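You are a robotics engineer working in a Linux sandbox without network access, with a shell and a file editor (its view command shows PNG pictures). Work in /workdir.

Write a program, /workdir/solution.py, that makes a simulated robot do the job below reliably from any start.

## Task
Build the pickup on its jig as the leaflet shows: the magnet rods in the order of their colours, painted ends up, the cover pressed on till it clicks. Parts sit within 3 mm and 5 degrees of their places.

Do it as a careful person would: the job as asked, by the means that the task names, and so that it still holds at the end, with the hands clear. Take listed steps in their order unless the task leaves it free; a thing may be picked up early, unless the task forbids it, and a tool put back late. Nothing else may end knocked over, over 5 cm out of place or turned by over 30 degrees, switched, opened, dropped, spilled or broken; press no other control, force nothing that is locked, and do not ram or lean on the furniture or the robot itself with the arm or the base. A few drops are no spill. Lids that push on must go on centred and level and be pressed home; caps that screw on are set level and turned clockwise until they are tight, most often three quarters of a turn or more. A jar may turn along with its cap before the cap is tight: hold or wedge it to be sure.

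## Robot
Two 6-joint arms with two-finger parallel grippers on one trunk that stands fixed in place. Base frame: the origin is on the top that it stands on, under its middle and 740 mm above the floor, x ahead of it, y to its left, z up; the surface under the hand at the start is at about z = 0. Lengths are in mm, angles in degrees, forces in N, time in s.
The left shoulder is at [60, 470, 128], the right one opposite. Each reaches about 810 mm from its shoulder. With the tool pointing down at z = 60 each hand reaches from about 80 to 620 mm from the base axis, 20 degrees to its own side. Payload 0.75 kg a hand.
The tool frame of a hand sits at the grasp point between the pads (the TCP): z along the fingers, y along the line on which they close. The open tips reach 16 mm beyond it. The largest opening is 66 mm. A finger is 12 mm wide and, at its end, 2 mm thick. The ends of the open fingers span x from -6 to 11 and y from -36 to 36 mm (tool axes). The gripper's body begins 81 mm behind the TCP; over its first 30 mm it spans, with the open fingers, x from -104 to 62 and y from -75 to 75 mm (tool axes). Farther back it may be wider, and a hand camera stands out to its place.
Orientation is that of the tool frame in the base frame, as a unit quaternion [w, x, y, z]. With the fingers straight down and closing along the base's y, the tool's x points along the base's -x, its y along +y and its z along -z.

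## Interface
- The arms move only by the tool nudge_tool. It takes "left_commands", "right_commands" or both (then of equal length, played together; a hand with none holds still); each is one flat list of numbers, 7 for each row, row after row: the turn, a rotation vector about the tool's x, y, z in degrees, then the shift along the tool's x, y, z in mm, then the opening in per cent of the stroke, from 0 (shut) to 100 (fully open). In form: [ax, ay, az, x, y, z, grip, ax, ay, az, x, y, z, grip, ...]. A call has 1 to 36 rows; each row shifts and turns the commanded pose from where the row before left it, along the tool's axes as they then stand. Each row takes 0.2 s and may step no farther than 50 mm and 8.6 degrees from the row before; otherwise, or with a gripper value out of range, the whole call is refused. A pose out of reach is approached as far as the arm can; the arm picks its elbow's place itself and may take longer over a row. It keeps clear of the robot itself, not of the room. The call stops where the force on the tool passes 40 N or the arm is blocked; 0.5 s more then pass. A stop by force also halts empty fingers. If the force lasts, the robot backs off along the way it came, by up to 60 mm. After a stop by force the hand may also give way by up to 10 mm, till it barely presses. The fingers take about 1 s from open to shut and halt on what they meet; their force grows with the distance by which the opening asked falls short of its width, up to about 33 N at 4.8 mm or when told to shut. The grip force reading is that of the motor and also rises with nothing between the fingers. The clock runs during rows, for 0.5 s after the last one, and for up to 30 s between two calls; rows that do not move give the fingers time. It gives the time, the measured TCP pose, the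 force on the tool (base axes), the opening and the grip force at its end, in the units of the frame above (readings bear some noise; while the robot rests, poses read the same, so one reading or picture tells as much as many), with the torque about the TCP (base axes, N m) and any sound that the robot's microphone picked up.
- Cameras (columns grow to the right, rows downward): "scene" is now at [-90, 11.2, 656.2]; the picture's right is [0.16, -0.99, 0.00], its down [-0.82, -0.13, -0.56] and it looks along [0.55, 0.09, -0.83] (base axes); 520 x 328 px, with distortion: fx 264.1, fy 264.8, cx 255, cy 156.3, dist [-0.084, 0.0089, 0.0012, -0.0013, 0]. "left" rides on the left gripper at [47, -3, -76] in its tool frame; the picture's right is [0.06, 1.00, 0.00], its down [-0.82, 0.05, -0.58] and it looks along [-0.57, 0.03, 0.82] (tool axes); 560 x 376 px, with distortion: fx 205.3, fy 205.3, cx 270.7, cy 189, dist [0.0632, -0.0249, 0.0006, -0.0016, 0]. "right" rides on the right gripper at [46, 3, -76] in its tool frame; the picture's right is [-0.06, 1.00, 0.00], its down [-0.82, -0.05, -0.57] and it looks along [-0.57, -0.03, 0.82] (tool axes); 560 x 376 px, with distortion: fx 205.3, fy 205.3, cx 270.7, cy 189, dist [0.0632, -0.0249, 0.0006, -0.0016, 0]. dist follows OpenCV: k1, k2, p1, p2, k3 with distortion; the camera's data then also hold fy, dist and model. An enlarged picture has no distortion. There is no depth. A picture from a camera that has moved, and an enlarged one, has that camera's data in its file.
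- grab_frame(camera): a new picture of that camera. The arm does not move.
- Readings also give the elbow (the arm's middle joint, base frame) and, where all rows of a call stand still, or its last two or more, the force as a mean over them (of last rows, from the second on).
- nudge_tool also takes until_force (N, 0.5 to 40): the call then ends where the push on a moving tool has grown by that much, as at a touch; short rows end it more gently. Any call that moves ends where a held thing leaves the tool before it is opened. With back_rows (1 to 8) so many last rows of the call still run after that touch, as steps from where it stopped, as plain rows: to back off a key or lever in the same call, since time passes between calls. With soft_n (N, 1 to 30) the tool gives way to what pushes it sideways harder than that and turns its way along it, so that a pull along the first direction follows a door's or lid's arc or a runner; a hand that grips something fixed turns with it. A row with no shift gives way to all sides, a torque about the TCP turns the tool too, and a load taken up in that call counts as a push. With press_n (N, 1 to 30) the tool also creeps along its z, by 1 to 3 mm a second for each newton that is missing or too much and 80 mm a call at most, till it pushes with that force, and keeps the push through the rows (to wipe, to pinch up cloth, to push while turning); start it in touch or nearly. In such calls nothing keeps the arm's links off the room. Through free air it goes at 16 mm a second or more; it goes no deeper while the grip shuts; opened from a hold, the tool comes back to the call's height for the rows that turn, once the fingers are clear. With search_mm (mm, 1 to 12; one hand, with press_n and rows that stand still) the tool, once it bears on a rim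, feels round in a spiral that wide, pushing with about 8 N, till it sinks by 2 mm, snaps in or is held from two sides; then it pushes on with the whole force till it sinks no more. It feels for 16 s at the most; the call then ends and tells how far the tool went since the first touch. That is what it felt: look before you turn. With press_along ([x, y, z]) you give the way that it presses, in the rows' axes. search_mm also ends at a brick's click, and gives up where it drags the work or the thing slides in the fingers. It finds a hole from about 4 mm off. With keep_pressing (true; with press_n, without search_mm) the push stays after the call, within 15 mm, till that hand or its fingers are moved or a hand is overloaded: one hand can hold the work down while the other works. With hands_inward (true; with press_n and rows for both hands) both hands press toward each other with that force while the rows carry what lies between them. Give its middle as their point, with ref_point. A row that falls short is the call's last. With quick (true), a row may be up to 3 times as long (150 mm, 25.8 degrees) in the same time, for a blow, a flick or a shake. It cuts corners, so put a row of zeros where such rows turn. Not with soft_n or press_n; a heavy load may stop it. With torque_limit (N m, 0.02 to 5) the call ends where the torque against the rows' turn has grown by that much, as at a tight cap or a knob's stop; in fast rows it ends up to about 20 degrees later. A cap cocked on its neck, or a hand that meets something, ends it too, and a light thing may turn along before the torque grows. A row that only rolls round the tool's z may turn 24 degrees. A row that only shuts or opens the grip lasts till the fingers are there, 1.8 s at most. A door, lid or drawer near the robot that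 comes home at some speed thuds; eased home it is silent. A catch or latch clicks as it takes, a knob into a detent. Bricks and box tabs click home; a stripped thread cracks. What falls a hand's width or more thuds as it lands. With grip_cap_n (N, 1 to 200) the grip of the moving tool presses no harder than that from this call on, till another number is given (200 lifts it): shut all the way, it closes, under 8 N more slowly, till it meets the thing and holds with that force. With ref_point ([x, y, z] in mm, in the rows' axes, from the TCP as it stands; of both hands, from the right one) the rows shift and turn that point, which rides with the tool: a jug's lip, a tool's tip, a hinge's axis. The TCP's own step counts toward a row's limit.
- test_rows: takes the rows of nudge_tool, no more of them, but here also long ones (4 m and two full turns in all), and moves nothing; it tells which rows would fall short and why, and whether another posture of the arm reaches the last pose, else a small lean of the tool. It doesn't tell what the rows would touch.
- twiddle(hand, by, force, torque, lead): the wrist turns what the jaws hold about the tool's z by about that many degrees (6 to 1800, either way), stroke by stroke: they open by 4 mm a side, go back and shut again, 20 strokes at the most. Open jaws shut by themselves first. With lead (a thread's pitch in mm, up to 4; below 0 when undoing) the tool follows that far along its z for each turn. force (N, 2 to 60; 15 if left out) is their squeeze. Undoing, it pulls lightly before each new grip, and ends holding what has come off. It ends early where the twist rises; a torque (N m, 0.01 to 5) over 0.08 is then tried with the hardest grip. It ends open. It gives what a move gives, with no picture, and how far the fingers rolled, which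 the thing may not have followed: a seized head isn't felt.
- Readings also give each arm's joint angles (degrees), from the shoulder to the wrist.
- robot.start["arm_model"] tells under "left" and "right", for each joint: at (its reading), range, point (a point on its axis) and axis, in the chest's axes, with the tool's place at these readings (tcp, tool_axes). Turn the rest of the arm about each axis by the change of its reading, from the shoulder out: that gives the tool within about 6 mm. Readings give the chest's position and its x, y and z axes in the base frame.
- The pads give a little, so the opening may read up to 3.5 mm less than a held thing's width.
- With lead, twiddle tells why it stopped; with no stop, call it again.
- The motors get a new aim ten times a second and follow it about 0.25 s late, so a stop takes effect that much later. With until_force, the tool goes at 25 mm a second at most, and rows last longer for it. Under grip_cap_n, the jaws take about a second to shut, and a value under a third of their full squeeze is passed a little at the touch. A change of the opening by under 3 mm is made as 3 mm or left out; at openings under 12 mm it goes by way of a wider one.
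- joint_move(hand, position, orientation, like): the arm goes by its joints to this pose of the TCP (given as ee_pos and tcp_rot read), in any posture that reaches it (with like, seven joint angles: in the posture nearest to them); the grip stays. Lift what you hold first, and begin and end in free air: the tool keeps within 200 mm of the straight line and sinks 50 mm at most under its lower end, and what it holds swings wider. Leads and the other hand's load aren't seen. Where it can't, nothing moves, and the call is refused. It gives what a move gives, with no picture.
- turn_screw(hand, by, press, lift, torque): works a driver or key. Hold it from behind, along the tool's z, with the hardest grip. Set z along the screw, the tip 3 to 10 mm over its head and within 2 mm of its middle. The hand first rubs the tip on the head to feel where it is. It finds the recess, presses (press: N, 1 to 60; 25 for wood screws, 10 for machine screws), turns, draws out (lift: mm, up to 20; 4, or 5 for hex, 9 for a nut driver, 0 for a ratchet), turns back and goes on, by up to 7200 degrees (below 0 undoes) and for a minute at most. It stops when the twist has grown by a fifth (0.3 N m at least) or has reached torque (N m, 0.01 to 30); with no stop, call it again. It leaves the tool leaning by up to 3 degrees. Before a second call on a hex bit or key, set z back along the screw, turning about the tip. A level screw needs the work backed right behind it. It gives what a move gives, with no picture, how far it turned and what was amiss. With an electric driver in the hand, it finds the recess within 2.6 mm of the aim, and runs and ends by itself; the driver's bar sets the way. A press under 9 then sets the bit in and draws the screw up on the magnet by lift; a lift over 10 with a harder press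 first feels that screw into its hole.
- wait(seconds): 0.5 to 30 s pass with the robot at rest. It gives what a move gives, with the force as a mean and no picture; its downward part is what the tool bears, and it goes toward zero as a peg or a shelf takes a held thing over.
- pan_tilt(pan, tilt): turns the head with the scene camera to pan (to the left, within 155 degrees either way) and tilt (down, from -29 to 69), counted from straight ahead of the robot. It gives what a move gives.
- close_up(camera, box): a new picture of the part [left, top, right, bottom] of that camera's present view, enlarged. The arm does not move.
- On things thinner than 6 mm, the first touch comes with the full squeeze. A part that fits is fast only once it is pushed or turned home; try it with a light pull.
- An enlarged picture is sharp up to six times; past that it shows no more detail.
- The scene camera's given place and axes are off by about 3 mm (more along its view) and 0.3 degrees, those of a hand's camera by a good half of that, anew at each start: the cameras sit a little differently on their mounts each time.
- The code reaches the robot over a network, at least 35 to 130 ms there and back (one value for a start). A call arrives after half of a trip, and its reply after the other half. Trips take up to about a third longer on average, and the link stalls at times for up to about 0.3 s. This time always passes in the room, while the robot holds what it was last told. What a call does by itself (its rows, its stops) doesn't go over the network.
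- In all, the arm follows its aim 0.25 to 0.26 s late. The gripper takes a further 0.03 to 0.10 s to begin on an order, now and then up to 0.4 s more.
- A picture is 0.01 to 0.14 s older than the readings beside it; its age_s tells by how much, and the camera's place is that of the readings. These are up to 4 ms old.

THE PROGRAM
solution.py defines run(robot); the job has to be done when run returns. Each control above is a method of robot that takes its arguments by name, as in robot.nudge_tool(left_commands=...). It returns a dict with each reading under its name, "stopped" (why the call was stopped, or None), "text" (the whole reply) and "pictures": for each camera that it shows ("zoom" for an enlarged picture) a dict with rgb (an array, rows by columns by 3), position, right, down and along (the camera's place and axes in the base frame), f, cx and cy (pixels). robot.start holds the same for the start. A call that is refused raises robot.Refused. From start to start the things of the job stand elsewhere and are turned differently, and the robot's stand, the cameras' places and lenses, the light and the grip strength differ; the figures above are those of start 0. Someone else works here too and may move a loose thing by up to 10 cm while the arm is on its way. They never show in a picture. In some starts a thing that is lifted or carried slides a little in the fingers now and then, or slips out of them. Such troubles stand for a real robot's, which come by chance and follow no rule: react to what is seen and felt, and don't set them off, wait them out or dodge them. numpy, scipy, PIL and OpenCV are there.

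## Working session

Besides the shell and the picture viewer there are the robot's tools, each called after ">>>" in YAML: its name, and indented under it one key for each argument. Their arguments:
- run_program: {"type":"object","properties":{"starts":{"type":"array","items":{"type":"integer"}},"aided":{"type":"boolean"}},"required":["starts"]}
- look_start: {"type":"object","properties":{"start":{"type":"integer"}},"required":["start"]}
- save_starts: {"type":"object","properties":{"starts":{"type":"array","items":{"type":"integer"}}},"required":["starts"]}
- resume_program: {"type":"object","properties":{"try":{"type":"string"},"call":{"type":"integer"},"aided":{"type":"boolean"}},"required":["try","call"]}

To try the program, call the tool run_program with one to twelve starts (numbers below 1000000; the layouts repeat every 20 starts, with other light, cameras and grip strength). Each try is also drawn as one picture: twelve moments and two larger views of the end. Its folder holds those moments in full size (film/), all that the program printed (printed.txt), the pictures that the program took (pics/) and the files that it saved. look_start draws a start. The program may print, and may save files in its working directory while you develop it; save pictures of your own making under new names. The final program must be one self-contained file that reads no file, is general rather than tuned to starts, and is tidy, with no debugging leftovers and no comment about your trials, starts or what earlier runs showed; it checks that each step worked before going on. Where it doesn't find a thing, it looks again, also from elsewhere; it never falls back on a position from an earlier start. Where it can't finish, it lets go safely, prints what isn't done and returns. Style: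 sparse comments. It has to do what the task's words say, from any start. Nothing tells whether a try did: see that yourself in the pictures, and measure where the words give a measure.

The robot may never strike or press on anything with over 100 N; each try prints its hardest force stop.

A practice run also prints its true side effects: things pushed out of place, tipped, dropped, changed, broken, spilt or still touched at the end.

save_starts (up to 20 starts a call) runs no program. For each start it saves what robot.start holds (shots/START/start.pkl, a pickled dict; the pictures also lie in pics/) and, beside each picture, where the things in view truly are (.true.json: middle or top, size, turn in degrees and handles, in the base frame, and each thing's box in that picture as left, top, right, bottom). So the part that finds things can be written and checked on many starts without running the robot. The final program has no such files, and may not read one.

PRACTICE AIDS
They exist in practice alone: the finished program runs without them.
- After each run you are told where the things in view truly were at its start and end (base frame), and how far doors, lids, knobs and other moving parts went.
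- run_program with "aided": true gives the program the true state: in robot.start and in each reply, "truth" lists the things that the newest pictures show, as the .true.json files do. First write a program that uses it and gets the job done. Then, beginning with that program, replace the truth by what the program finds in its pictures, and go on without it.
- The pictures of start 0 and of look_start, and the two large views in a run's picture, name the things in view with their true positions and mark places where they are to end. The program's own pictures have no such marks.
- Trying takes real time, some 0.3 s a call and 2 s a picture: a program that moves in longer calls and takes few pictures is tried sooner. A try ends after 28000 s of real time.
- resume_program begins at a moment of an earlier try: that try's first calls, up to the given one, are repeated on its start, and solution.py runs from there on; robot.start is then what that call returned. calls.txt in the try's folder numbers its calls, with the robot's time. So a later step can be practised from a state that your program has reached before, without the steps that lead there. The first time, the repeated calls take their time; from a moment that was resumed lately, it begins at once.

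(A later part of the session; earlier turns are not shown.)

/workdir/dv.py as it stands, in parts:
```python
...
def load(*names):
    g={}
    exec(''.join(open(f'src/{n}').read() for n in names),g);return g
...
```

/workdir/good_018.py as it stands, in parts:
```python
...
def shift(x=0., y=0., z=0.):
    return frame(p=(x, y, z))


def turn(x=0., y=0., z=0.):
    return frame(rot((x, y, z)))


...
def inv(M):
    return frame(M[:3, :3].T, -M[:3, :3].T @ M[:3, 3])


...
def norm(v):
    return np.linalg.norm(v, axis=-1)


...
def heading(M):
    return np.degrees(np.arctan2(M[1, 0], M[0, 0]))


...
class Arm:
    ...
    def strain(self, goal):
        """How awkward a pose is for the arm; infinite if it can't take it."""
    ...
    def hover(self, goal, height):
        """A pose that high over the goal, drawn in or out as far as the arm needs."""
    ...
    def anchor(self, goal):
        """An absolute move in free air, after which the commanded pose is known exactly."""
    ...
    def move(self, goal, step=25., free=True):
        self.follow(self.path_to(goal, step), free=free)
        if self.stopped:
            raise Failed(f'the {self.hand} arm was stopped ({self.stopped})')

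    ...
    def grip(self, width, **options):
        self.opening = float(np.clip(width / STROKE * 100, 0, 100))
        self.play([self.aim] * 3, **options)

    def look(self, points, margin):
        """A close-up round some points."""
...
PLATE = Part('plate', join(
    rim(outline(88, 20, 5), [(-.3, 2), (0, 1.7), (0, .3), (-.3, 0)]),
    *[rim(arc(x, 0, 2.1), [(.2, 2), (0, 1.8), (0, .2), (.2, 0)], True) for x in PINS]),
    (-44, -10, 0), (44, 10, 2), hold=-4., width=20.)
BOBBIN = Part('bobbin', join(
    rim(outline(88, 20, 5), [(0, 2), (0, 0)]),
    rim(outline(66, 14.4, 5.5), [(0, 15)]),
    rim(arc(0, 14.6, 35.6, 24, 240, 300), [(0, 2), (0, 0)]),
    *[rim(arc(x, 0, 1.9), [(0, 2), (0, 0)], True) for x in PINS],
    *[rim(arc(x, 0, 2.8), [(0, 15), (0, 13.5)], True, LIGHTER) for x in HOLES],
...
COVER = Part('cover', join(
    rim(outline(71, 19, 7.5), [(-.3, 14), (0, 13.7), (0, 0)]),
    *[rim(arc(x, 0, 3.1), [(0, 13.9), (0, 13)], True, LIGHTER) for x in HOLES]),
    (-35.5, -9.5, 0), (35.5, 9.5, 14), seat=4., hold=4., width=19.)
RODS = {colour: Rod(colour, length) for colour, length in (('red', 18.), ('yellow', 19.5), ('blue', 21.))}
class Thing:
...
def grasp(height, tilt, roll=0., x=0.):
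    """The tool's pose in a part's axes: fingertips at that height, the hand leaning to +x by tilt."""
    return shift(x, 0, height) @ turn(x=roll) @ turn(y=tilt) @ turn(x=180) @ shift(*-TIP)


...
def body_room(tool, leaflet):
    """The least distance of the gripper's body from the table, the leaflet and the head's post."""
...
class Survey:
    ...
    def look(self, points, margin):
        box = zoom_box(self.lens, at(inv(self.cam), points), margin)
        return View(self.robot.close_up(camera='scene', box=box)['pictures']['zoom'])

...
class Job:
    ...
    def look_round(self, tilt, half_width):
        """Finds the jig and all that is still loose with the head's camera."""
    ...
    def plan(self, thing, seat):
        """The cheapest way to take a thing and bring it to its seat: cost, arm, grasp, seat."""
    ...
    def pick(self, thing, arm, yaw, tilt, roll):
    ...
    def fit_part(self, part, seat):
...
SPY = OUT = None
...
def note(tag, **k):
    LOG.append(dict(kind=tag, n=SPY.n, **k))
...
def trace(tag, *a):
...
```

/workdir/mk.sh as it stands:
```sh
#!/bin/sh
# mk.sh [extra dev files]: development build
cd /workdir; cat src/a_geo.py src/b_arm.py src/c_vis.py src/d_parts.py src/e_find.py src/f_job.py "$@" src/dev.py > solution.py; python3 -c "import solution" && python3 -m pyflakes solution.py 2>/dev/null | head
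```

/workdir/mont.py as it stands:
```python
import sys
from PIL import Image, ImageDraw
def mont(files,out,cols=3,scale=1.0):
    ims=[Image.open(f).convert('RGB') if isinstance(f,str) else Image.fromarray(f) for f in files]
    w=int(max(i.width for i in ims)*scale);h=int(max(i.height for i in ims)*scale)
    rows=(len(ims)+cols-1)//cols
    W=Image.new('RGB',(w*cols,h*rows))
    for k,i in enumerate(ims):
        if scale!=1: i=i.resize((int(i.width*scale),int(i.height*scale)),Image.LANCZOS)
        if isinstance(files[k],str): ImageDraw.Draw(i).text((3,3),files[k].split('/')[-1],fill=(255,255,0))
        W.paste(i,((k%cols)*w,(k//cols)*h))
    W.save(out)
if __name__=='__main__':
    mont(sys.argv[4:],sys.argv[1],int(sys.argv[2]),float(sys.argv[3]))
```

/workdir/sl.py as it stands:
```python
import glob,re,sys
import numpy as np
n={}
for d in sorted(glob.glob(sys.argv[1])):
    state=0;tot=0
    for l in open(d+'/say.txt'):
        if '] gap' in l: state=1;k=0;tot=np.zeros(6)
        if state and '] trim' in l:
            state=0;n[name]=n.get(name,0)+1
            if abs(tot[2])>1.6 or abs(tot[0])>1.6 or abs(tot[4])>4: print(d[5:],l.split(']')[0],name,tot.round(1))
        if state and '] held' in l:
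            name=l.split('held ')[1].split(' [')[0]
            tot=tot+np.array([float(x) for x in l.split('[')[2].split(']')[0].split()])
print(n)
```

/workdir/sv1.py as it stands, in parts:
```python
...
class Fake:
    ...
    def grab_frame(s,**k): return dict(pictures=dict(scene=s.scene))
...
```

```bash
cd /workdir && python3 sl.py 'runs/015_*'; sed -n '/PLAN bobbin/,/CHECK bob/p' runs/018_start129/say.txt | cut -c1-140; sed -n '/PLAN bobbin/,/FAILED/p' runs/015_start15/say.txt | cut -c1-160 | head -30; cat slip.py | head -30
```

```text
015_start0 [27 37s plate [ 0.9  0.1  2.2  0.1  0.1 -0.2]
015_start12 [29 38s plate [-0.7 -0.1 -2.  -0.  -0.1 -0.3]
015_start19 [53 68s bobbin [ 0.4  0.1 -2.  -0.3  0.1 -0. ]
{'plate': 6, 'bobbin': 5, 'red rod': 6}
[55 54s] PLAN bobbin [382.65 -54.06   9.  ] 6.6 right 0.0 12 0 0.0
[58 62s] fingers [-0.14  0.07 -0.63 -0.    0.01 -0.02] 0.96
[59 62s] jig jig [-2.17 -8.22  0.54 -1.77  0.03 -2.94] 0.83
[59 62s] offset [-0.24 -0.04  0.13 -1.27 -0.62 -2.88 -0.28  0.41 -0.2 ] 1.15
[61 64s] jig jig [ 0.22  0.18  0.49  0.15 -0.32 -0.08] 0.87
[61 64s] offset [-0.24  0.01  0.1  -1.24 -0.62 -2.89 -0.32  0.44 -0.23] 1.16
[63 67s] jig jig [ 0.68 -0.74  0.22 -0.45 -0.27 -0.06] 0.79
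[63 67s] offset [-0.2  -0.27  0.59 -1.35 -0.96 -2.92 -0.65 -0.45 -0.2 ] 1.17
[66 72s] see bobbin [ 2.39 -0.3  -0.22 -0.19  0.03 -0.27] 0.75
[68 74s] see bobbin [-0.1  -0.08 -0.15  0.02 -0.01  0.02] 0.76
[69 77s] trim [0.35 0.35] 0.28 0.03
[70 77s] see bobbin [-0.07  0.09 -0.15  0.21 -0.06 -0.01] 0.75
[70 77s] grasp miss [ 0.41 -0.13 -0.44 -0.18 -0.06  0.03]
[71 79s] gap 13.1
[74 83s] held bobbin [ 0.05  0.11 -1.53 -0.09  0.94  0.15] 0.59
[77 88s] held bobbin [ 0.1  -0.05 -3.57  0.39 -0.42 -0.31] 0.63
[77 88s] base jig [ 0.04 -0.02 -0.38  0.2  -0.04  0.06] 0.78
[79 90s] held bobbin [ 0.06  0.01 -0.27 -0.16 -1.24  0.01] 0.67
[79 90s] base jig [ 0.36 -0.17  0.17 -0.19 -0.2   0.09] 0.8
[79 90s] trim [-2.12 -0.66] 2.5 -0.06
[80 91s] trim [-1.38 -0.21] 2.57 -0.35
[81 92s] trim [-0.02  0.11] 2.7 -0.27
[83 95s] held bobbin [-0.03 -0.   -0.15 -0.08 -0.12 -0.04] 0.67
[83 95s] base jig [-0.21  0.25  0.21  0.05  0.09 -0.17] 0.76
[83 95s] PECK bobbin [ 0.17 -0.46 -4.38 -0.71 -1.49 -0.24]
[88 102s] check jig [-0.43  0.09 -0.37  0.14  0.06  0.05] 0.83
[88 102s] check bobbin [-0.21  0.07  0.24  0.3   0.04  0.03] 0.69
[88 102s] CHECK bobbin 0.39 0.69
[38 51s] PLAN bobbin [410.84  -2.75   9.  ] 7.18 right 0.0 12 0 0.0
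[41 59s] fingers [-0.17  0.35 -1.63 -0.02  0.01  0.01] 1.0
[42 59s] jig jig [14.97 10.13 -2.79  2.91  1.37  2.35] 0.46
[44 62s] jig jig [14.77  4.34 -8.58  2.51 -0.68  2.84] 0.41
[46 66s] jig jig [11.9  10.85 -3.14  3.16 -4.63  2.65] 0.68
[46 66s] offset [-0.77 -1.03  1.29  4.75 -2.81  0.74  0.53  1.2   0.03] 1.9
[48 68s] jig jig [-0.43 -0.56 -0.7   0.29 -0.51  0.01] 0.73
[48 68s] offset [-0.97 -1.08  1.37  5.11 -3.    0.46  0.73  1.95  0.01] 2.04
[50 70s] jig jig [-0.79 -0.49 -0.05  0.37 -0.25  0.08] 0.78
[50 70s] offset [-1.08 -1.03  1.29  5.25 -2.98  0.32  0.96  2.35  0.02] 2.1
[53 75s] see bobbin [-4.49 -3.68  0.84 -0.15  0.14  2.06] 0.76
[55 77s] see bobbin [ 0.25 -0.24  0.25 -0.14  0.06 -0.05] 0.78
[56 80s] trim [-1.46 -0.9 ] -1.42 -0.08
[57 81s] trim [ 0.3  -0.16] 1.27 -0.06
[58 82s] trim [-0.29  0.29] -2.5 -0.13
[59 84s] trim [0.25 0.26] -0.35 0.05
[60 84s] see bobbin [ 0.28  0.18 -0.04  0.19 -0.    0.04] 0.74
[60 84s] grasp miss [-0.31  1.01  0.32 -0.35  0.18  0.06]
[61 86s] gap 13.2
[64 90s] held bobbin [ 0.74 -0.   -3.43 -0.45 -2.12  0.05] 0.68
[66 96s]    !! nudge_tool stopped in row 3 (right hand): the held thing left the tool; the commanded pose is now the measured one stopped in row 3 (right hand):
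[66 96s] FAILED the right arm was stopped (stopped in row 3 (right hand): the held thing left the tool; the commanded pose is now the measured one)
[72 104s] PLAN bobbin [263.39 -10.25  23.  ] 6.55 left 180.0 12 0 180.0
[75 110s] see bobbin [ 5.88 -8.5   2.91  0.81 -0.22  0.41] 0.26
[75 110s] FAILED the bobbin is not where it was
[79 116s] PLAN bobbin [259.3   -4.87  23.  ] 9.4 right 0.0 12 0 0.0
[82 122s] see bobbin [-0.25 -2.44  5.05  2.14  1.51  3.19] 0.33
[82 122s] FAILED the bobbin is not where it was
from dv import *
import solution as S
def track(d,name,lo,hi):
    L=pickle.load(open(d+'/log.pkl','rb'))
    for e in L:
        if e['kind']=='call' and lo<=e['n']<=hi and e['name']=='nudge_tool':
            r=e['reply'];h='left' if 'left_commands' in e['args'] else 'right'
            for t in r.get('truth') or []:
                if name in t['name']: print(e['n'],r['time_s'],len(e['args'][h+'_commands'])//7,'in tool',S.at(S.inv(S.tool_reading(r,h)),t['centre']).round(1),t['tilt'],'gap',r[h+'_finger_gap'],r[h+'_grip_force'])
if __name__=='__main__':
    track('runs/015_start15','bobbin',59,67);print();track('runs/015_start19','bobbin',43,56)
```

```bash
cd /workdir && python3 slip.py; cat runs/015_start15/calls.txt | sed -n '58,70p' | cut -c1-150
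```

```text
59 83.9 4 in tool [ 4.5  9.7 10.3] 0 gap 30.0 0.0
61 85.8 3 in tool [ 3.8 10.2 11.3] 0 gap 13.2 32.0
62 88.1 8 in tool [ 4.1 11.9 11.5] 0 gap 13.2 32.2
63 90.3 8 in tool [ 5.6 11.8 14.4] 2 gap 13.2 32.2
65 94.2 14 in tool [-2.8 12.  18.9] 3 gap 13.0 31.3
66 95.7 4 in tool [ 3.5 24.6 45.7] 46 gap 0.0 25.2
67 97.3 3 in tool [ 3.7 24.1 45.8] 46 gap 28.0 0.1

43 56.3 1 in tool [-1.3 -5.6 15.4] 0 gap 30.8 0.1
45 57.8 3 in tool [-1.4 -7.1 15.5] 0 gap 13.3 33.1
46 60.0 8 in tool [-1.9 -7.  15.7] 0 gap 13.3 33.3
47 62.2 8 in tool [-0.4 -6.9 18.9] 1 gap 13.3 32.9
49 64.5 8 in tool [-1.2 -8.  18.9] 1 gap 13.3 33.4
50 66.1 5 in tool [-1.3 -7.8 18.5] 0 gap 13.3 33.3
52 68.0 6 in tool [-1.5 -7.8 18.9] 0 gap 13.3 32.6
54 69.6 4 in tool [-0.9 -7.4 18.7] 1 gap 13.3 32.8
55 72.6 12 in tool [-1.8 -7.4 18.4] 0 gap 13.3 32.7
58 82.4 s nudge_tool
59 83.9 s nudge_tool
60 84.0 s close_up
61 85.8 s nudge_tool
62 88.1 s nudge_tool
63 90.3 s nudge_tool
64 90.5 s close_up
65 94.2 s nudge_tool
66 95.7 s nudge_tool
67 97.3 s nudge_tool
68 98.8 s nudge_tool
69 99.7 s joint_move
70 103.0 s nudge_tool
```

```bash
cd /workdir && grep -h "SURVEY\|FAILED\|PLAN bob" runs/017_start108/brief.txt | cut -c1-220; sed -n '/PLAN bobbin/,/FAILED/p' runs/017_start108/say.txt | cut -c1-140 | head -14; for d in runs/01[678]_*; do awk -v d=${d:5} '/PLAN/{f=1} /\] see /&&f{f=0; s=$0; sub(/^[^]]*\] see /,"",s); n=s; sub(/ \[.*/,"",n); sub(/^[^[]*\[/,"",s); split(s,a,/[] ]+/); o=(a[1]==""); if (sqrt(a[1+o]^2+a[2+o]^2)>9) print d, $1, n, s}' $d/say.txt; done
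```

```text
18 SURVEY red[279, -160, 9]0 red[395, -203, 9]0 yel[318, -197, 9]0 yel[186, 81, 9]0 blu[299, -127, 9]0 blu[239, -223, 9]0 pla[229, 163, 18]0 bob[378, -66, 9]0 cov[405, 95, 9]0
51 PLAN bobbin [378.3 -66.4   9. ] 6.5 right 0.0 12 0 0.0
62 FAILED the bobbin is not where it was
79 SURVEY red[279, -160, 9]0 red[395, -203, 9]0 yel[318, -197, 9]0 yel[186, 81, 9]0 blu[239, -223, 9]0 blu[299, -127, 9]0 bob[394, 27, 9]0 cov[405, 95, 9]0
79 PLAN bobbin [393.7  26.6   9. ] 6.9 left 180.0 12 0 180.0
[51 49s] PLAN bobbin [378.32 -66.38   9.  ] 6.47 right 0.0 12 0 0.0
[54 57s] fingers [ 0.06  1.69  3.16  0.04  0.   -0.06] 0.85
[55 57s] jig jig [ 8.18  6.42 -1.03 -0.72 -1.41 -0.95] 0.61
[55 57s] offset [ 1.04 -0.36  0.59  0.05 -1.65 -0.05  0.44  0.46  0.02] 0.66
[57 60s] jig jig [ 3.29 -0.05  0.71  1.66 -1.35  0.09] 0.6
[57 60s] offset [ 0.78 -0.08  0.26  0.83 -1.25 -0.07 -0.75 -0.51 -0.29] 2.79
[59 63s] jig jig [-2.04 -0.6  -0.29 -0.52 -1.   -0.04] 0.63
[59 63s] offset [ 0.83 -0.4   0.76  0.7  -1.67  0.16 -0.93 -0.02 -0.49] 5.28
[62 68s] see bobbin [-5.06 22.12  2.23 -0.24 -0.32  6.24] 0.05
[62 68s] FAILED the bobbin is not where it was
[79 77s] PLAN bobbin [393.72  26.6    9.  ] 6.89 left 180.0 12 0 180.0
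[82 84s] see bobbin [ 3.25 -0.09 -0.23 -0.19 -0.48 -0.27] 0.77
[84 86s] see bobbin [-0.09  0.14 -0.58 -0.12  0.3  -0.06] 0.73
[85 89s] trim [1.26 0.79] -1.12 0.23
017_start108 [62 bobbin -5.06 22.12  2.23 -0.24 -0.32  6.24] 0.05
017_start113 [251 cover  9.04 -2.87 -0.66  0.25 -0.05  0.6 ] 0.87
```

```bash
cd /workdir && python3 - <<'E'
from dv import *
L=pickle.load(open('runs/015_start15/log.pkl','rb'))
for e in L:
    if e['kind']=='call' and e['n'] in(67,75):
        for t in e['reply'].get('truth') or []: print(e['n'],t)
s=pickle.load(open('shots/0/start.pkl','rb'));print(np.array(s['arm_model']['left']['range']))
E
ls runs/015_start15 | grep o00[78]
```

```text
67 {'name': 'copper base plate', 'centre': [275.0, -10.0, 36.0], 'size': [88.0, 20.0, 2.0], 'yaw': -90.0, 'tilt': 0, 'foot_top_z': [35.0, 37.0]}
67 {'name': 'wound bobbin', 'centre': [257.0, -11.0, 39.0], 'size': [88.0, 30.0, 15.0], 'yaw': -90.0, 'tilt': 46, 'foot_top_z': [23.0, 55.0]}
67 {'name': 'short magnet rod', 'centre': [398.0, -80.0, 18.0], 'size': [5.0, 5.0, 18.0], 'yaw': 14.0, 'tilt': 0, 'foot_top_z': [9.0, 27.0]}
67 {'name': 'medium magnet rod', 'centre': [377.0, -250.0, 19.0], 'size': [5.0, 5.0, 20.0], 'yaw': 34.0, 'tilt': 0, 'foot_top_z': [9.0, 29.0]}
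67 {'name': 'long magnet rod', 'centre': [240.0, -226.0, 20.0], 'size': [5.0, 5.0, 21.0], 'yaw': -90.0, 'tilt': 0, 'foot_top_z': [9.0, 30.0]}
67 {'name': 'long magnet rod', 'centre': [300.0, -130.0, 20.0], 'size': [5.0, 5.0, 21.0], 'yaw': -90.0, 'tilt': 0, 'foot_top_z': [9.0, 30.0]}
67 {'name': 'medium magnet rod', 'centre': [232.0, -266.0, 19.0], 'size': [5.0, 5.0, 20.0], 'yaw': 152.0, 'tilt': 0, 'foot_top_z': [9.0, 29.0]}
67 {'name': 'white pickup cover', 'centre': [385.0, 84.0, 16.0], 'size': [71.0, 19.0, 14.0], 'yaw': -19.0, 'tilt': 0, 'foot_top_z': [9.0, 23.0]}
67 {'name': 'pickup jig', 'centre': [275.0, -10.0, 26.0], 'size': [124.0, 80.0, 34.0], 'yaw': -90.0, 'tilt': 0, 'foot_top_z': [9.0, 43.0]}
67 {'name': 'brown parts board', 'centre': [295.0, -10.0, 9.0], 'size': [560.0, 260.0, 18.0], 'yaw': -90.0, 'tilt': 0, 'foot_top_z': [0.0, 18.0]}
67 {'name': 'pickup leaflet', 'centre': [560.0, -10.0, 133.0], 'size': [420.0, 193.0, 265.0], 'yaw': -90.0, 'tilt': 0, 'foot_top_z': [0.0, 265.0]}
75 {'name': 'copper base plate', 'centre': [275.0, -10.0, 36.0], 'size': [88.0, 20.0, 2.0], 'yaw': -90.0, 'tilt': 0, 'foot_top_z': [35.0, 37.0]}
75 {'name': 'wound bobbin', 'centre': [257.0, -11.0, 39.0], 'size': [88.0, 30.0, 15.0], 'yaw': -90.0, 'tilt': 46, 'foot_top_z': [23.0, 55.0]}
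75 {'name': 'short magnet rod', 'centre': [398.0, -80.0, 18.0], 'size': [5.0, 5.0, 18.0], 'yaw': 14.0, 'tilt': 0, 'foot_top_z': [9.0, 27.0]}
75 {'name': 'medium magnet rod', 'centre': [377.0, -250.0, 19.0], 'size': [5.0, 5.0, 20.0], 'yaw': 34.0, 'tilt': 0, 'foot_top_z': [9.0, 29.0]}
75 {'name': 'long magnet rod', 'centre': [240.0, -226.0, 20.0], 'size': [5.0, 5.0, 21.0], 'yaw': -90.0, 'tilt': 0, 'foot_top_z': [9.0, 30.0]}
75 {'name': 'long magnet rod', 'centre': [300.0, -130.0, 20.0], 'size': [5.0, 5.0, 21.0], 'yaw': -90.0, 'tilt': 0, 'foot_top_z': [9.0, 30.0]}
75 {'name': 'medium magnet rod', 'centre': [232.0, -266.0, 19.0], 'size': [5.0, 5.0, 20.0], 'yaw': 152.0, 'tilt': 0, 'foot_top_z': [9.0, 29.0]}
75 {'name': 'white pickup cover', 'centre': [385.0, 84.0, 16.0], 'size': [71.0, 19.0, 14.0], 'yaw': -19.0, 'tilt': 0, 'foot_top_z': [9.0, 23.0]}
75 {'name': 'pickup jig', 'centre': [275.0, -10.0, 26.0], 'size': [124.0, 80.0, 34.0], 'yaw': -90.0, 'tilt': 0, 'foot_top_z': [9.0, 43.0]}
75 {'name': 'brown parts board', 'centre': [295.0, -10.0, 9.0], 'size': [560.0, 260.0, 18.0], 'yaw': -90.0, 'tilt': 0, 'foot_top_z': [0.0, 18.0]}
75 {'name': 'pickup leaflet', 'centre': [560.0, -10.0, 133.0], 'size': [420.0, 193.0, 265.0], 'yaw': -90.0, 'tilt': 0, 'foot_top_z': [0.0, 265.0]}
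[[-175.  175.]
 [-104.   70.]
 [   0.    0.]
 [   2.  178.]
 [-175.  175.]
 [-105.  126.]
 [-175.  175.]]
o0075_see_bobbin.jpg
o0082_see_bobbin.jpg
```

```bash
cd /workdir && cat > src/x_mess.py <<'E'

# dev: drops things on purpose
def mess_build(self):
    rng = np.random.default_rng(int(abs(sum(self.robot.start['left_joint angles'])) * 100))
    for arm in self.arms:
        arm.anchor(arm.rest)
    self.look_round(56, 350)
    drop_plate = rng.random() < .4
    if not drop_plate:
        self.fit_part(PLATE, shift())
    on_jig = rng.integers(2)
    for k, part in enumerate([BOBBIN, COVER, RODS['red'], RODS['yellow']] + [PLATE] * drop_plate):
        try:
            things = [t for t in self.loose if t.part is part]
            way, thing = min(((self.plan(t, shift()), t) for t in things), key=lambda pair: pair[0][0])
            cost, arm, yaw, tilt, roll, way_round = way
            self.pick(thing, arm, yaw, tilt, roll)
            for _ in range(200):
                over = k == on_jig
                off = [rng.uniform(-25, 25), rng.uniform(-22, 22)] if over else [rng.uniform(-150, 150), rng.uniform(-70, 90)]
                r = 0 if over or part.width in (5, 20) else rng.choice([-75, -65, 65, 75])
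                P = self.jig @ shift(*off, 30 if part.width != 5 else 15) @ turn(z=rng.uniform(-25, 25) + 180 * rng.integers(2) if over else rng.uniform(0, 360)) @ turn(x=r)
                tool = P @ inv(self.held.pose)
                if (over or abs(off[0]) > 105) and arm.strain(tool) < 4 and arm.strain(shift(z=40) @ tool) < 9 and body_room(tool, self.survey.leaflet[0] - 10) > 8 and min(norm((t.pose - P)[:2, 3]) for t in self.loose) > 45:
                    break
            trace('DROP', part.name, P[:3, 3], heading(P), r)
            arm.move(shift(z=40) @ tool); arm.move(tool)
            arm.grip(45)
            self.loose.append(Thing(part, P)); self.held = None
            arm.move(shift(z=40) @ tool)
            arm.move(arm.hover(self.jig @ turn(z=90 + 90 * arm.side) @ grasp(0, 10), 90))
        except Failed as e:
            trace('FAILED', str(e)); self.held = None
    self.look_round(56, 350)
    r = self.robot.grab_frame(camera='scene')
    for t in r['truth']:
        trace('TRUTH', t['name'], t['centre'], t['yaw'], t['tilt'])
        if t['tilt'] > 3 or 'plate' in t['name']:
            v = self.survey.look(np.array([t['centre']]), 60 if t['size'][0] > 6 else 25)
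            note('mess', truth=t)
            cv2.imwrite('m_%d.png' % SPY.n, v.rgb[..., ::-1])
    cv2.imwrite('plan.png', np.clip(self.survey.plan, 0, 255).astype(np.uint8)[..., ::-1])
Job.build = mess_build
E
./mk.sh src/x_mess.py
```

```text
(no output)
```

>>> run_program:
  starts: [0,1,2,3,8,11]
  aided: true

```text
start 0: the program ran to its end; ended at 248 s after 169 calls; force stops 0; side effects: none; picture: runs/019_start0/film.png
truly, at the start (base frame, mm): copper base plate middle [230.0, 210.0, 19.0], turned -90.0 degrees; wound bobbin middle [309.0, 248.0, 17.0], turned 111.0 degrees; medium magnet rod middle [216.0, 93.0, 19.0], turned 142.0 degrees; long magnet rod middle [240.0, -176.0, 20.0], turned -90.0 degrees; long magnet rod middle [300.0, -80.0, 20.0], turned -90.0 degrees; short magnet rod middle [195.0, 75.0, 18.0], turned 113.0 degrees; medium magnet rod middle [269.0, -249.0, 10.0], turned -146.0 degrees; white pickup cover middle [413.0, 196.0, 16.0], turned 135.0 degrees; pickup jig middle [275.0, 40.0, 26.0], turned -90.0 degrees; brown parts board middle [295.0, 40.0, 9.0], turned -90.0 degrees; pickup leaflet middle [560.0, 40.0, 133.0], turned -90.0 degrees
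truly, at the end (base frame, mm): copper base plate middle [275.0, 40.0, 36.0], turned -90.0 degrees; wound bobbin middle [234.0, 165.0, 23.0], turned -46.0 degrees; medium magnet rod middle [216.0, 93.0, 19.0], turned 142.0 degrees; long magnet rod middle [240.0, -176.0, 20.0], turned -90.0 degrees; long magnet rod middle [300.0, -80.0, 20.0], turned -90.0 degrees; short magnet rod middle [246.0, -65.0, 18.0], turned 37.0 degrees; medium magnet rod middle [341.0, -110.0, 19.0], turned -110.0 degrees; white pickup cover middle [347.0, 40.0, 16.0], turned -94.0 degrees; pickup jig middle [275.0, 40.0, 26.0], turned -90.0 degrees; brown parts board middle [295.0, 40.0, 9.0], turned -90.0 degrees; pickup leaflet middle [560.0, 40.0, 133.0], turned -90.0 degrees

start 1: the program ran to its end; ended at 168 s after 115 calls; force stops 0; side effects: pole rod is still touched; picture: runs/019_start1/film.png
truly, at the start (base frame, mm): copper base plate middle [130.0, 210.0, 19.0], turned -90.0 degrees; wound bobbin middle [295.0, 79.0, 17.0], turned -60.0 degrees; short magnet rod middle [253.0, -39.0, 18.0], turned -179.0 degrees; long magnet rod middle [200.0, -80.0, 20.0], turned -90.0 degrees; short magnet rod middle [261.0, -228.0, 18.0], turned -27.0 degrees; white pickup cover middle [196.0, 256.0, 16.0], turned 28.0 degrees; pickup leaflet middle [463.0, 27.0, 133.0], turned -89.0 degrees; brown parts board middle [195.0, 40.0, 9.0], turned -90.0 degrees; pickup jig middle [175.0, 40.0, 26.0], turned -90.0 degrees
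truly, at the end (base frame, mm): copper base plate middle [127.0, 155.0, 16.0], turned -108.0 degrees; wound bobbin middle [247.0, 178.0, 17.0], turned -49.0 degrees; short magnet rod middle [253.0, -39.0, 18.0], turned -179.0 degrees; medium magnet rod middle [112.0, -105.0, 19.0], turned -61.0 degrees; long magnet rod middle [140.0, -176.0, 20.0], turned -90.0 degrees; long magnet rod middle [200.0, -80.0, 20.0], turned -90.0 degrees; short magnet rod middle [246.0, -108.0, 18.0], turned -105.0 degrees; medium magnet rod middle [301.0, -329.0, 213.0], turned -14.0 degrees; white pickup cover middle [248.0, 279.0, 16.0], turned 31.0 degrees; pickup leaflet middle [463.0, 27.0, 133.0], turned -89.0 degrees; pickup jig middle [175.0, 40.0, 26.0], turned -90.0 degrees; brown parts board middle [195.0, 40.0, 9.0], turned -90.0 degrees

start 2: the program ran to its end; ended at 223 s after 138 calls; force stops 0; side effects: none; picture: runs/019_start2/film.png
truly, at the start (base frame, mm): copper base plate middle [230.0, 210.0, 19.0], turned -90.0 degrees; wound bobbin middle [306.0, 241.0, 17.0], turned 69.0 degrees; short magnet rod middle [406.0, 137.0, 18.0], turned -42.0 degrees; medium magnet rod middle [218.0, 41.0, 19.0], turned 60.0 degrees; long magnet rod middle [240.0, -176.0, 20.0], turned -90.0 degrees; long magnet rod middle [300.0, -80.0, 20.0], turned -90.0 degrees; short magnet rod middle [201.0, -48.0, 18.0], turned -9.0 degrees; medium magnet rod middle [228.0, -224.0, 19.0], turned -105.0 degrees; white pickup cover middle [391.0, -87.0, 16.0], turned -142.0 degrees; pickup jig middle [275.0, 40.0, 26.0], turned -90.0 degrees; brown parts board middle [295.0, 40.0, 9.0], turned -90.0 degrees; pickup leaflet middle [546.0, 75.0, 133.0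], turned -91.0 degrees
truly, at the end (base frame, mm): copper base plate middle [223.0, 153.0, 16.0], turned 90.0 degrees; wound bobbin middle [270.0, 177.0, 17.0], turned 90.0 degrees; medium magnet rod middle [218.0, 41.0, 19.0], turned 60.0 degrees; long magnet rod middle [240.0, -176.0, 20.0], turned -90.0 degrees; long magnet rod middle [300.0, -80.0, 20.0], turned -90.0 degrees; short magnet rod middle [356.0, -75.0, 18.0], turned 18.0 degrees; medium magnet rod middle [254.0, -88.0, 19.0], turned 167.0 degrees; white pickup cover middle [344.0, 20.0, 16.0], turned -95.0 degrees; pickup jig middle [275.0, 40.0, 26.0], turned -90.0 degrees; brown parts board middle [295.0, 40.0, 9.0], turned -90.0 degrees; pickup leaflet middle [546.0, 75.0, 133.0], turned -91.0 degrees

start 3: the program ran to its end; ended at 209 s after 139 calls; force stops 0; side effects: none; picture: runs/019_start3/film.png
truly, at the start (base frame, mm): copper base plate middle [130.0, 210.0, 19.0], turned -90.0 degrees; wound bobbin middle [274.0, 241.0, 17.0], turned -172.0 degrees; short magnet rod middle [255.0, -151.0, 18.0], turned -19.0 degrees; long magnet rod middle [200.0, -80.0, 20.0], turned -90.0 degrees; short magnet rod middle [180.0, -130.0, 18.0], turned 99.0 degrees; white pickup cover middle [296.0, 160.0, 16.0], turned -132.0 degrees; pickup leaflet middle [454.0, 102.0, 133.0], turned -89.0 degrees; brown parts board middle [195.0, 40.0, 9.0], turned -90.0 degrees; pickup jig middle [175.0, 40.0, 26.0], turned -90.0 degrees
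truly, at the end (base frame, mm): copper base plate middle [175.0, 40.0, 36.0], turned -90.0 degrees; wound bobbin middle [197.0, 14.0, 38.0], turned 77.0 degrees; short magnet rod middle [255.0, -151.0, 18.0], turned -19.0 degrees; medium magnet rod middle [76.0, -86.0, 19.0], turned -71.0 degrees; long magnet rod middle [140.0, -176.0, 20.0], turned -90.0 degrees; long magnet rod middle [200.0, -80.0, 20.0], turned -90.0 degrees; short magnet rod middle [144.0, -98.0, 25.0], turned 63.0 degrees; medium magnet rod middle [245.0, -95.0, 19.0], turned 110.0 degrees; white pickup cover middle [173.0, 203.0, 19.0], turned 160.0 degrees; pickup leaflet middle [454.0, 102.0, 133.0], turned -89.0 degrees; pickup jig middle [175.0, 40.0, 26.0], turned -90.0 degrees; brown parts board middle [195.0, 40.0, 9.0], turned -90.0 degrees

start 8: the program ran to its end; ended at 214 s after 149 calls; force stops 0; side effects: none; picture: runs/019_start8/film.png
truly, at the start (base frame, mm): copper base plate middle [230.0, 160.0, 19.0], turned -90.0 degrees; wound bobbin middle [377.0, -73.0, 17.0], turned -42.0 degrees; short magnet rod middle [397.0, -206.0, 18.0], turned 1.0 degrees; medium magnet rod middle [188.0, 78.0, 19.0], turned -125.0 degrees; long magnet rod middle [300.0, -130.0, 20.0], turned -90.0 degrees; short magnet rod middle [280.0, -163.0, 18.0], turned -77.0 degrees; medium magnet rod middle [320.0, -200.0, 19.0], turned 78.0 degrees; white pickup cover middle [407.0, 92.0, 16.0], turned 95.0 degrees; pickup jig middle [275.0, -10.0, 26.0], turned -90.0 degrees; brown parts board middle [295.0, -10.0, 9.0], turned -90.0 degrees; pickup leaflet middle [559.0, -38.0, 133.0], turned -87.0 degrees
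truly, at the end (base frame, mm): copper base plate middle [276.0, -10.0, 36.0], turned -90.0 degrees; wound bobbin middle [243.0, -3.0, 31.0], turned -84.0 degrees; short magnet rod middle [398.0, -206.0, 18.0], turned 1.0 degrees; medium magnet rod middle [188.0, 78.0, 19.0], turned -125.0 degrees; long magnet rod middle [241.0, -226.0, 20.0], turned -90.0 degrees; long magnet rod middle [301.0, -130.0, 20.0], turned -90.0 degrees; short magnet rod middle [274.0, -172.0, 12.0], turned -32.0 degrees; medium magnet rod middle [237.0, 109.0, 19.0], turned 119.0 degrees; white pickup cover middle [266.0, -153.0, 23.0], turned -31.0 degrees; pickup jig middle [276.0, -10.0, 26.0], turned -90.0 degrees; brown parts board middle [296.0, -10.0, 9.0], turned -90.0 degrees; pickup leaflet middle [559.0, -38.0, 133.0], turned -87.0 degrees
Not done: the jig is not to be seen

start 11: the program ran to its end; ended at 207 s after 150 calls; force stops 0; side effects: none; picture: runs/019_start11/film.png
truly, at the start (base frame, mm): copper base plate middle [180.0, 110.0, 19.0], turned -90.0 degrees; wound bobbin middle [350.0, -59.0, 17.0], turned -107.0 degrees; short magnet rod middle [237.0, 23.0, 18.0], turned 125.0 degrees; medium magnet rod middle [165.0, -21.0, 19.0], turned -118.0 degrees; long magnet rod middle [250.0, -180.0, 20.0], turned -90.0 degrees; short magnet rod middle [167.0, -59.0, 18.0], turned -23.0 degrees; medium magnet rod middle [275.0, -245.0, 19.0], turned -56.0 degrees; white pickup cover middle [326.0, -157.0, 16.0], turned -147.0 degrees; pickup leaflet middle [507.0, -21.0, 133.0], turned -88.0 degrees; pickup jig middle [225.0, -60.0, 26.0], turned -90.0 degrees; brown parts board middle [245.0, -60.0, 9.0], turned -90.0 degrees
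truly, at the end (base frame, mm): copper base plate middle [225.0, -60.0, 36.0], turned -90.0 degrees; wound bobbin middle [247.0, -50.0, 38.0], turned -93.0 degrees; short magnet rod middle [237.0, 23.0, 18.0], turned 125.0 degrees; medium magnet rod middle [165.0, -21.0, 19.0], turned -118.0 degrees; long magnet rod middle [190.0, -276.0, 20.0], turned -90.0 degrees; long magnet rod middle [250.0, -180.0, 20.0], turned -90.0 degrees; medium magnet rod middle [175.0, -184.0, 19.0], turned -63.0 degrees; white pickup cover middle [200.0, 69.0, 16.0], turned 58.0 degrees; pickup jig middle [225.0, -60.0, 26.0], turned -90.0 degrees; brown parts board middle [245.0, -60.0, 9.0], turned -90.0 degrees; pickup leaflet middle [507.0, -21.0, 133.0], turned -88.0 degrees
```

```bash
cd /workdir && for d in runs/019_*; do echo $d; grep "DROP\|FAILED" $d/brief.txt | cut -c1-150; grep SURVEY $d/brief.txt | tail -1; grep TRUTH $d/brief.txt | awk '$NF>3' | cut -d' ' -f3-; done; python3 mont.py /tmp/m.jpg 3 .7 runs/019_*/plan.png
```

```text
runs/019_start0
79 DROP bobbin [220.9 174.7  65. ] -23.6 -65
100 DROP cover [291.3  47.4  65. ] -98.5 0
120 DROP red rod [253.1 -63.1  50. ] 81.5 0
146 DROP yellow rod [ 344.  -106.2   50. ] -63.7 0
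166 SURVEY red[386, 54, 9]0 red[248, -61, 9]0 yel[343, -107, 9]0 yel[218, 97, 9]0 blu[302, -77, 9]0 blu[242, -173, 9]0 bob[243, 175, 13]13 cov[349, 44, 9]0
wound bobbin [234.0, 165.0, 23.0] -46.0 11
runs/019_start1
35 DROP bobbin [240.3 168.7  65. ] -74.2 -65
43 FAILED the cover is not where it was
64 DROP red rod [ 242.7 -108.4   50. ] 161.0 0
80 DROP yellow rod [188.  142.5  50. ] -151.9 0
80 FAILED a pose is out of the right arm's reach
92 DROP plate [121.7 152.7  65. ] 72.6 0
113 SURVEY red[243, -109, 9]0 red[250, -40, 9]0 yel[108, -106, 9]0 blu[197, -81, 9]0 blu[137, -178, 9]0 pla[123, 154, 12]7 bob[246, 181, 9]0 cov[242, 280, 9]0
copper base plate [127.0, 155.0, 16.0] -108.0 7
runs/019_start11
73 DROP bobbin [233.1 -45.2  65. ] -111.2 0
89 DROP cover [193.8  67.6  65. ] 34.5 65
109 DROP red rod [295.6  68.4  50. ] -116.4 0
125 DROP yellow rod [ 175.1 -186.2   50. ] -100.9 0
147 SURVEY red[296, 67, 9]0 red[237, 23, 9]0 yel[175, -183, 9]0 yel[165, -20, 9]0 blu[250, -179, 9]0 blu[190, -274, 9]0 bob[249, -50, 28]21 cov[200, 69, 9]0
wound bobbin [247.0, -50.0, 38.0] -93.0 37
runs/019_start2
36 DROP bobbin [267.6 180.6  65. ] 71.1 -75
64 DROP cover [284.2  19.2  65. ] -92.7 0
80 DROP red rod [353.9 -76.8  50. ] -124.5 0
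98 DROP yellow rod [251.8 -93.4  50. ] 152.6 0
116 DROP plate [223.1 148.2  65. ] -94.0 0
136 SURVEY red[402, 133, 9]0 red[354, -78, 9]0 yel[253, -92, 9]0 yel[216, 37, 9]0 blu[299, -83, 9]0 blu[239, -180, 9]0 pla[219, 148, 18]0 bob[261, 172, 9]0 cov[342, 16, 9]0
copper base plate [223.0, 153.0, 16.0] 90.0 7
runs/019_start3
57 DROP bobbin [193.6  20.2  65. ] 65.4 0
74 DROP cover [178.1 187.   65. ] 176.6 -65
98 DROP red rod [148.9 -96.7  50. ] -100.7 0
114 DROP yellow rod [249.3 -95.5  50. ] -131.7 0
135 SURVEY red[257, -149, 9]0 red[149, -97, 9]0 yel[248, -94, 9]0 yel[79, -83, 9]0 blu[203, -78, 9]0 blu[142, -174, 9]0 cov[178, 208, 13]30
wound bobbin [197.0, 14.0, 38.0] 77.0 33
white pickup cover [173.0, 203.0, 19.0] 160.0 90
runs/019_start8
83 DROP bobbin [262.2  -8.9  65. ] -105.0 0
100 DROP cover [ 350.8 -125.7   65. ] 166.0 75
117 FAILED the red rod is not where it was
132 DROP yellow rod [242.9 106.6  50. ] -90.2 0
18 SURVEY red[401, -213, 9]0 red[283, -169, 9]0 yel[323, -206, 9]0 yel[191, 72, 9]0 blu[304, -136, 9]0 blu[243, -233, 9]0 pla[234, 153, 18]0 bob[384, -76, 9]0 cov[411, 85, 9]0
```

View /tmp/m.jpg

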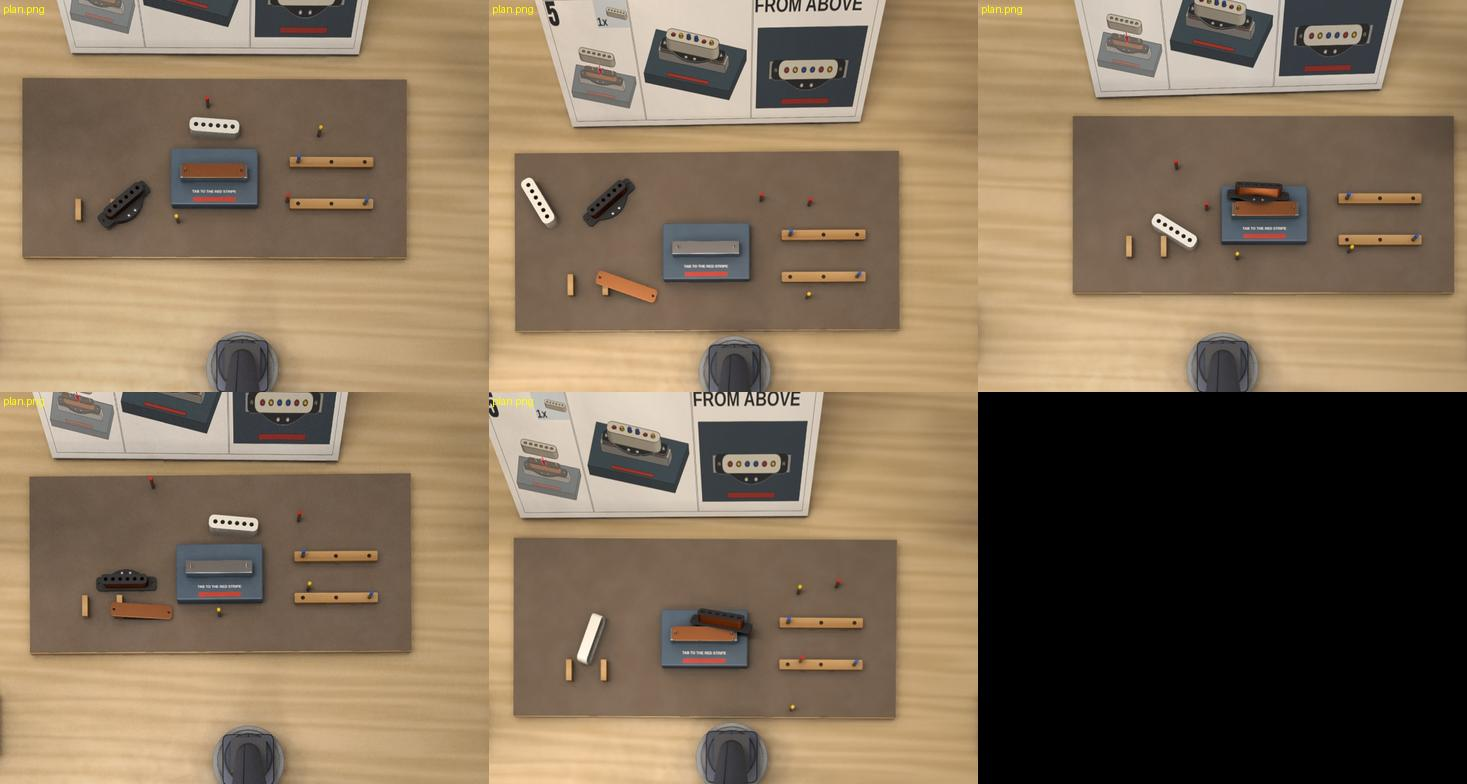

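```bash
cd /workdir && ls runs/019_start8/pics | tail -4; ls runs/019_start{0,3,11,1}/ | grep "survey\|^m_" | tr '\n' ' '; python3 mont.py /tmp/m.jpg 3 .9 runs/019_start0/m_*.png runs/019_start11/m_*.png runs/019_start3/m_*.png runs/019_start1/m_*.png $(ls runs/019_start11/o01[34]*survey_bob*.jpg | tail -1)  $(ls runs/019_start3/o01[23]*survey_bob*.jpg | tail -1) $(ls runs/019_start0/o01[56]*survey_bob*.jpg | tail -1) runs/019_start8/film/$(ls runs/019_start8/film | tail -1); grep survey runs/019_start{3,11,0}/say.txt | tail -22 | cut -c6-140
```

```text
173_zoom.json
173_zoom.png
174_zoom.json
174_zoom.png
m_168.png m_169.png o0014_survey_plate.jpg o0015_survey_bobbin.jpg o0016_survey_cover.jpg o0164_survey_bobbin.jpg o0165_survey_bobbin.jpg o0166_survey_cover.jpg m_115.png o0014_survey_plate.jpg o0015_survey_bobbin.jpg o0016_survey_cover.jpg o0110_survey_plate.jpg o0111_survey_plate.jpg o0112_survey_bobbin.jpg o0113_survey_cover.jpg m_149.png m_150.png o0014_survey_plate.jpg o0015_survey_bobbin.jpg o0016_survey_cover.jpg o0143_survey_bobbin.jpg o0144_survey_bobbin.jpg o0145_survey_bobbin.jpg o0146_survey_bobbin.jpg o0147_survey_cover.jpg m_137.png m_138.png m_139.png o0014_survey_plate.jpg o0015_survey_bobbin.jpg o0016_survey_cover.jpg o0132_survey_bobbin.jpg o0133_survey_bobbin.jpg o0134_survey_cover.jpg o0135_survey_cover.jpg 019_start3/say.txt:[14 4s] survey plate [-2.71  3.08 -7.09 -0.   -0.   -0.28] 0.8
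019_start3/say.txt:[15 4s] survey bobbin [-3.28 -1.85  1.26 -0.01  0.01 -0.14] 0.81
019_start3/say.txt:[16 4s] survey cover [ 3.74 -1.77  0.26 -0.01  0.   -0.  ] 0.9
019_start3/say.txt:[132 207s] survey bobbin [ -2.39  -8.65   0.21  -0.    -0.   179.37] 0.19
019_start3/say.txt:[133 207s] survey bobbin [-1.76  0.22  9.29 95.61 23.86 -2.26] 0.26
019_start3/say.txt:[134 207s] survey cover [-1.25 -5.05 -1.81 -0.    0.   -1.02] 0.26
019_start3/say.txt:[135 207s] survey cover [-2.96  3.18  3.41 73.71 23.11 -3.81] 0.44
019_start11/say.txt:[14 5s] survey plate [-1.27  1.49 -5.44 -0.   -0.   -0.02] 0.56
019_start11/say.txt:[15 5s] survey bobbin [-0.83  3.8  -3.43 -0.    0.   -0.69] 0.79
019_start11/say.txt:[16 5s] survey cover [ 1.65 -1.98 -3.01 -0.01 -0.    0.17] 0.92
019_start11/say.txt:[143 205s] survey bobbin [ 7.83 -1.43  1.75  0.01 -0.   -1.25] 0.22
019_start11/say.txt:[144 205s] survey bobbin [ 6.87  4.68  2.7  12.8  14.67 -5.07] 0.3
019_start11/say.txt:[145 205s] survey bobbin [-0.16 -6.21 -1.57  0.   -0.    0.04] 0.26
019_start11/say.txt:[146 205s] survey bobbin [ -2.87  -3.62  -2.73  22.5  -37.05 171.25] 0.55
019_start11/say.txt:[147 205s] survey cover [ 1.61 -1.4  -2.37 -0.01 -0.   -0.09] 0.92
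019_start0/say.txt:[14 5s] survey plate [-0.18  0.27 -0.05 -0.01  0.    0.05] 0.78
019_start0/say.txt:[15 5s] survey bobbin [  -0.42   -8.33    3.26   -0.01    0.05 -179.97] 0.8
019_start0/say.txt:[16 5s] survey cover [-3.07 -6.46  1.1  -0.    0.   -0.43] 0.95
019_start0/say.txt:[164 245s] survey bobbin [ 3.99  6.42 -6.07  0.   -0.   -0.56] 0.46
019_start0/say.txt:[165 245s] survey bobbin [ 2.14  5.91  9.72 56.46 18.6  -2.31] 0.73
019_start0/say.txt:[166 245s] survey cover [ 1.1  -5.12  0.55 -0.    0.    0.26] 0.88
```

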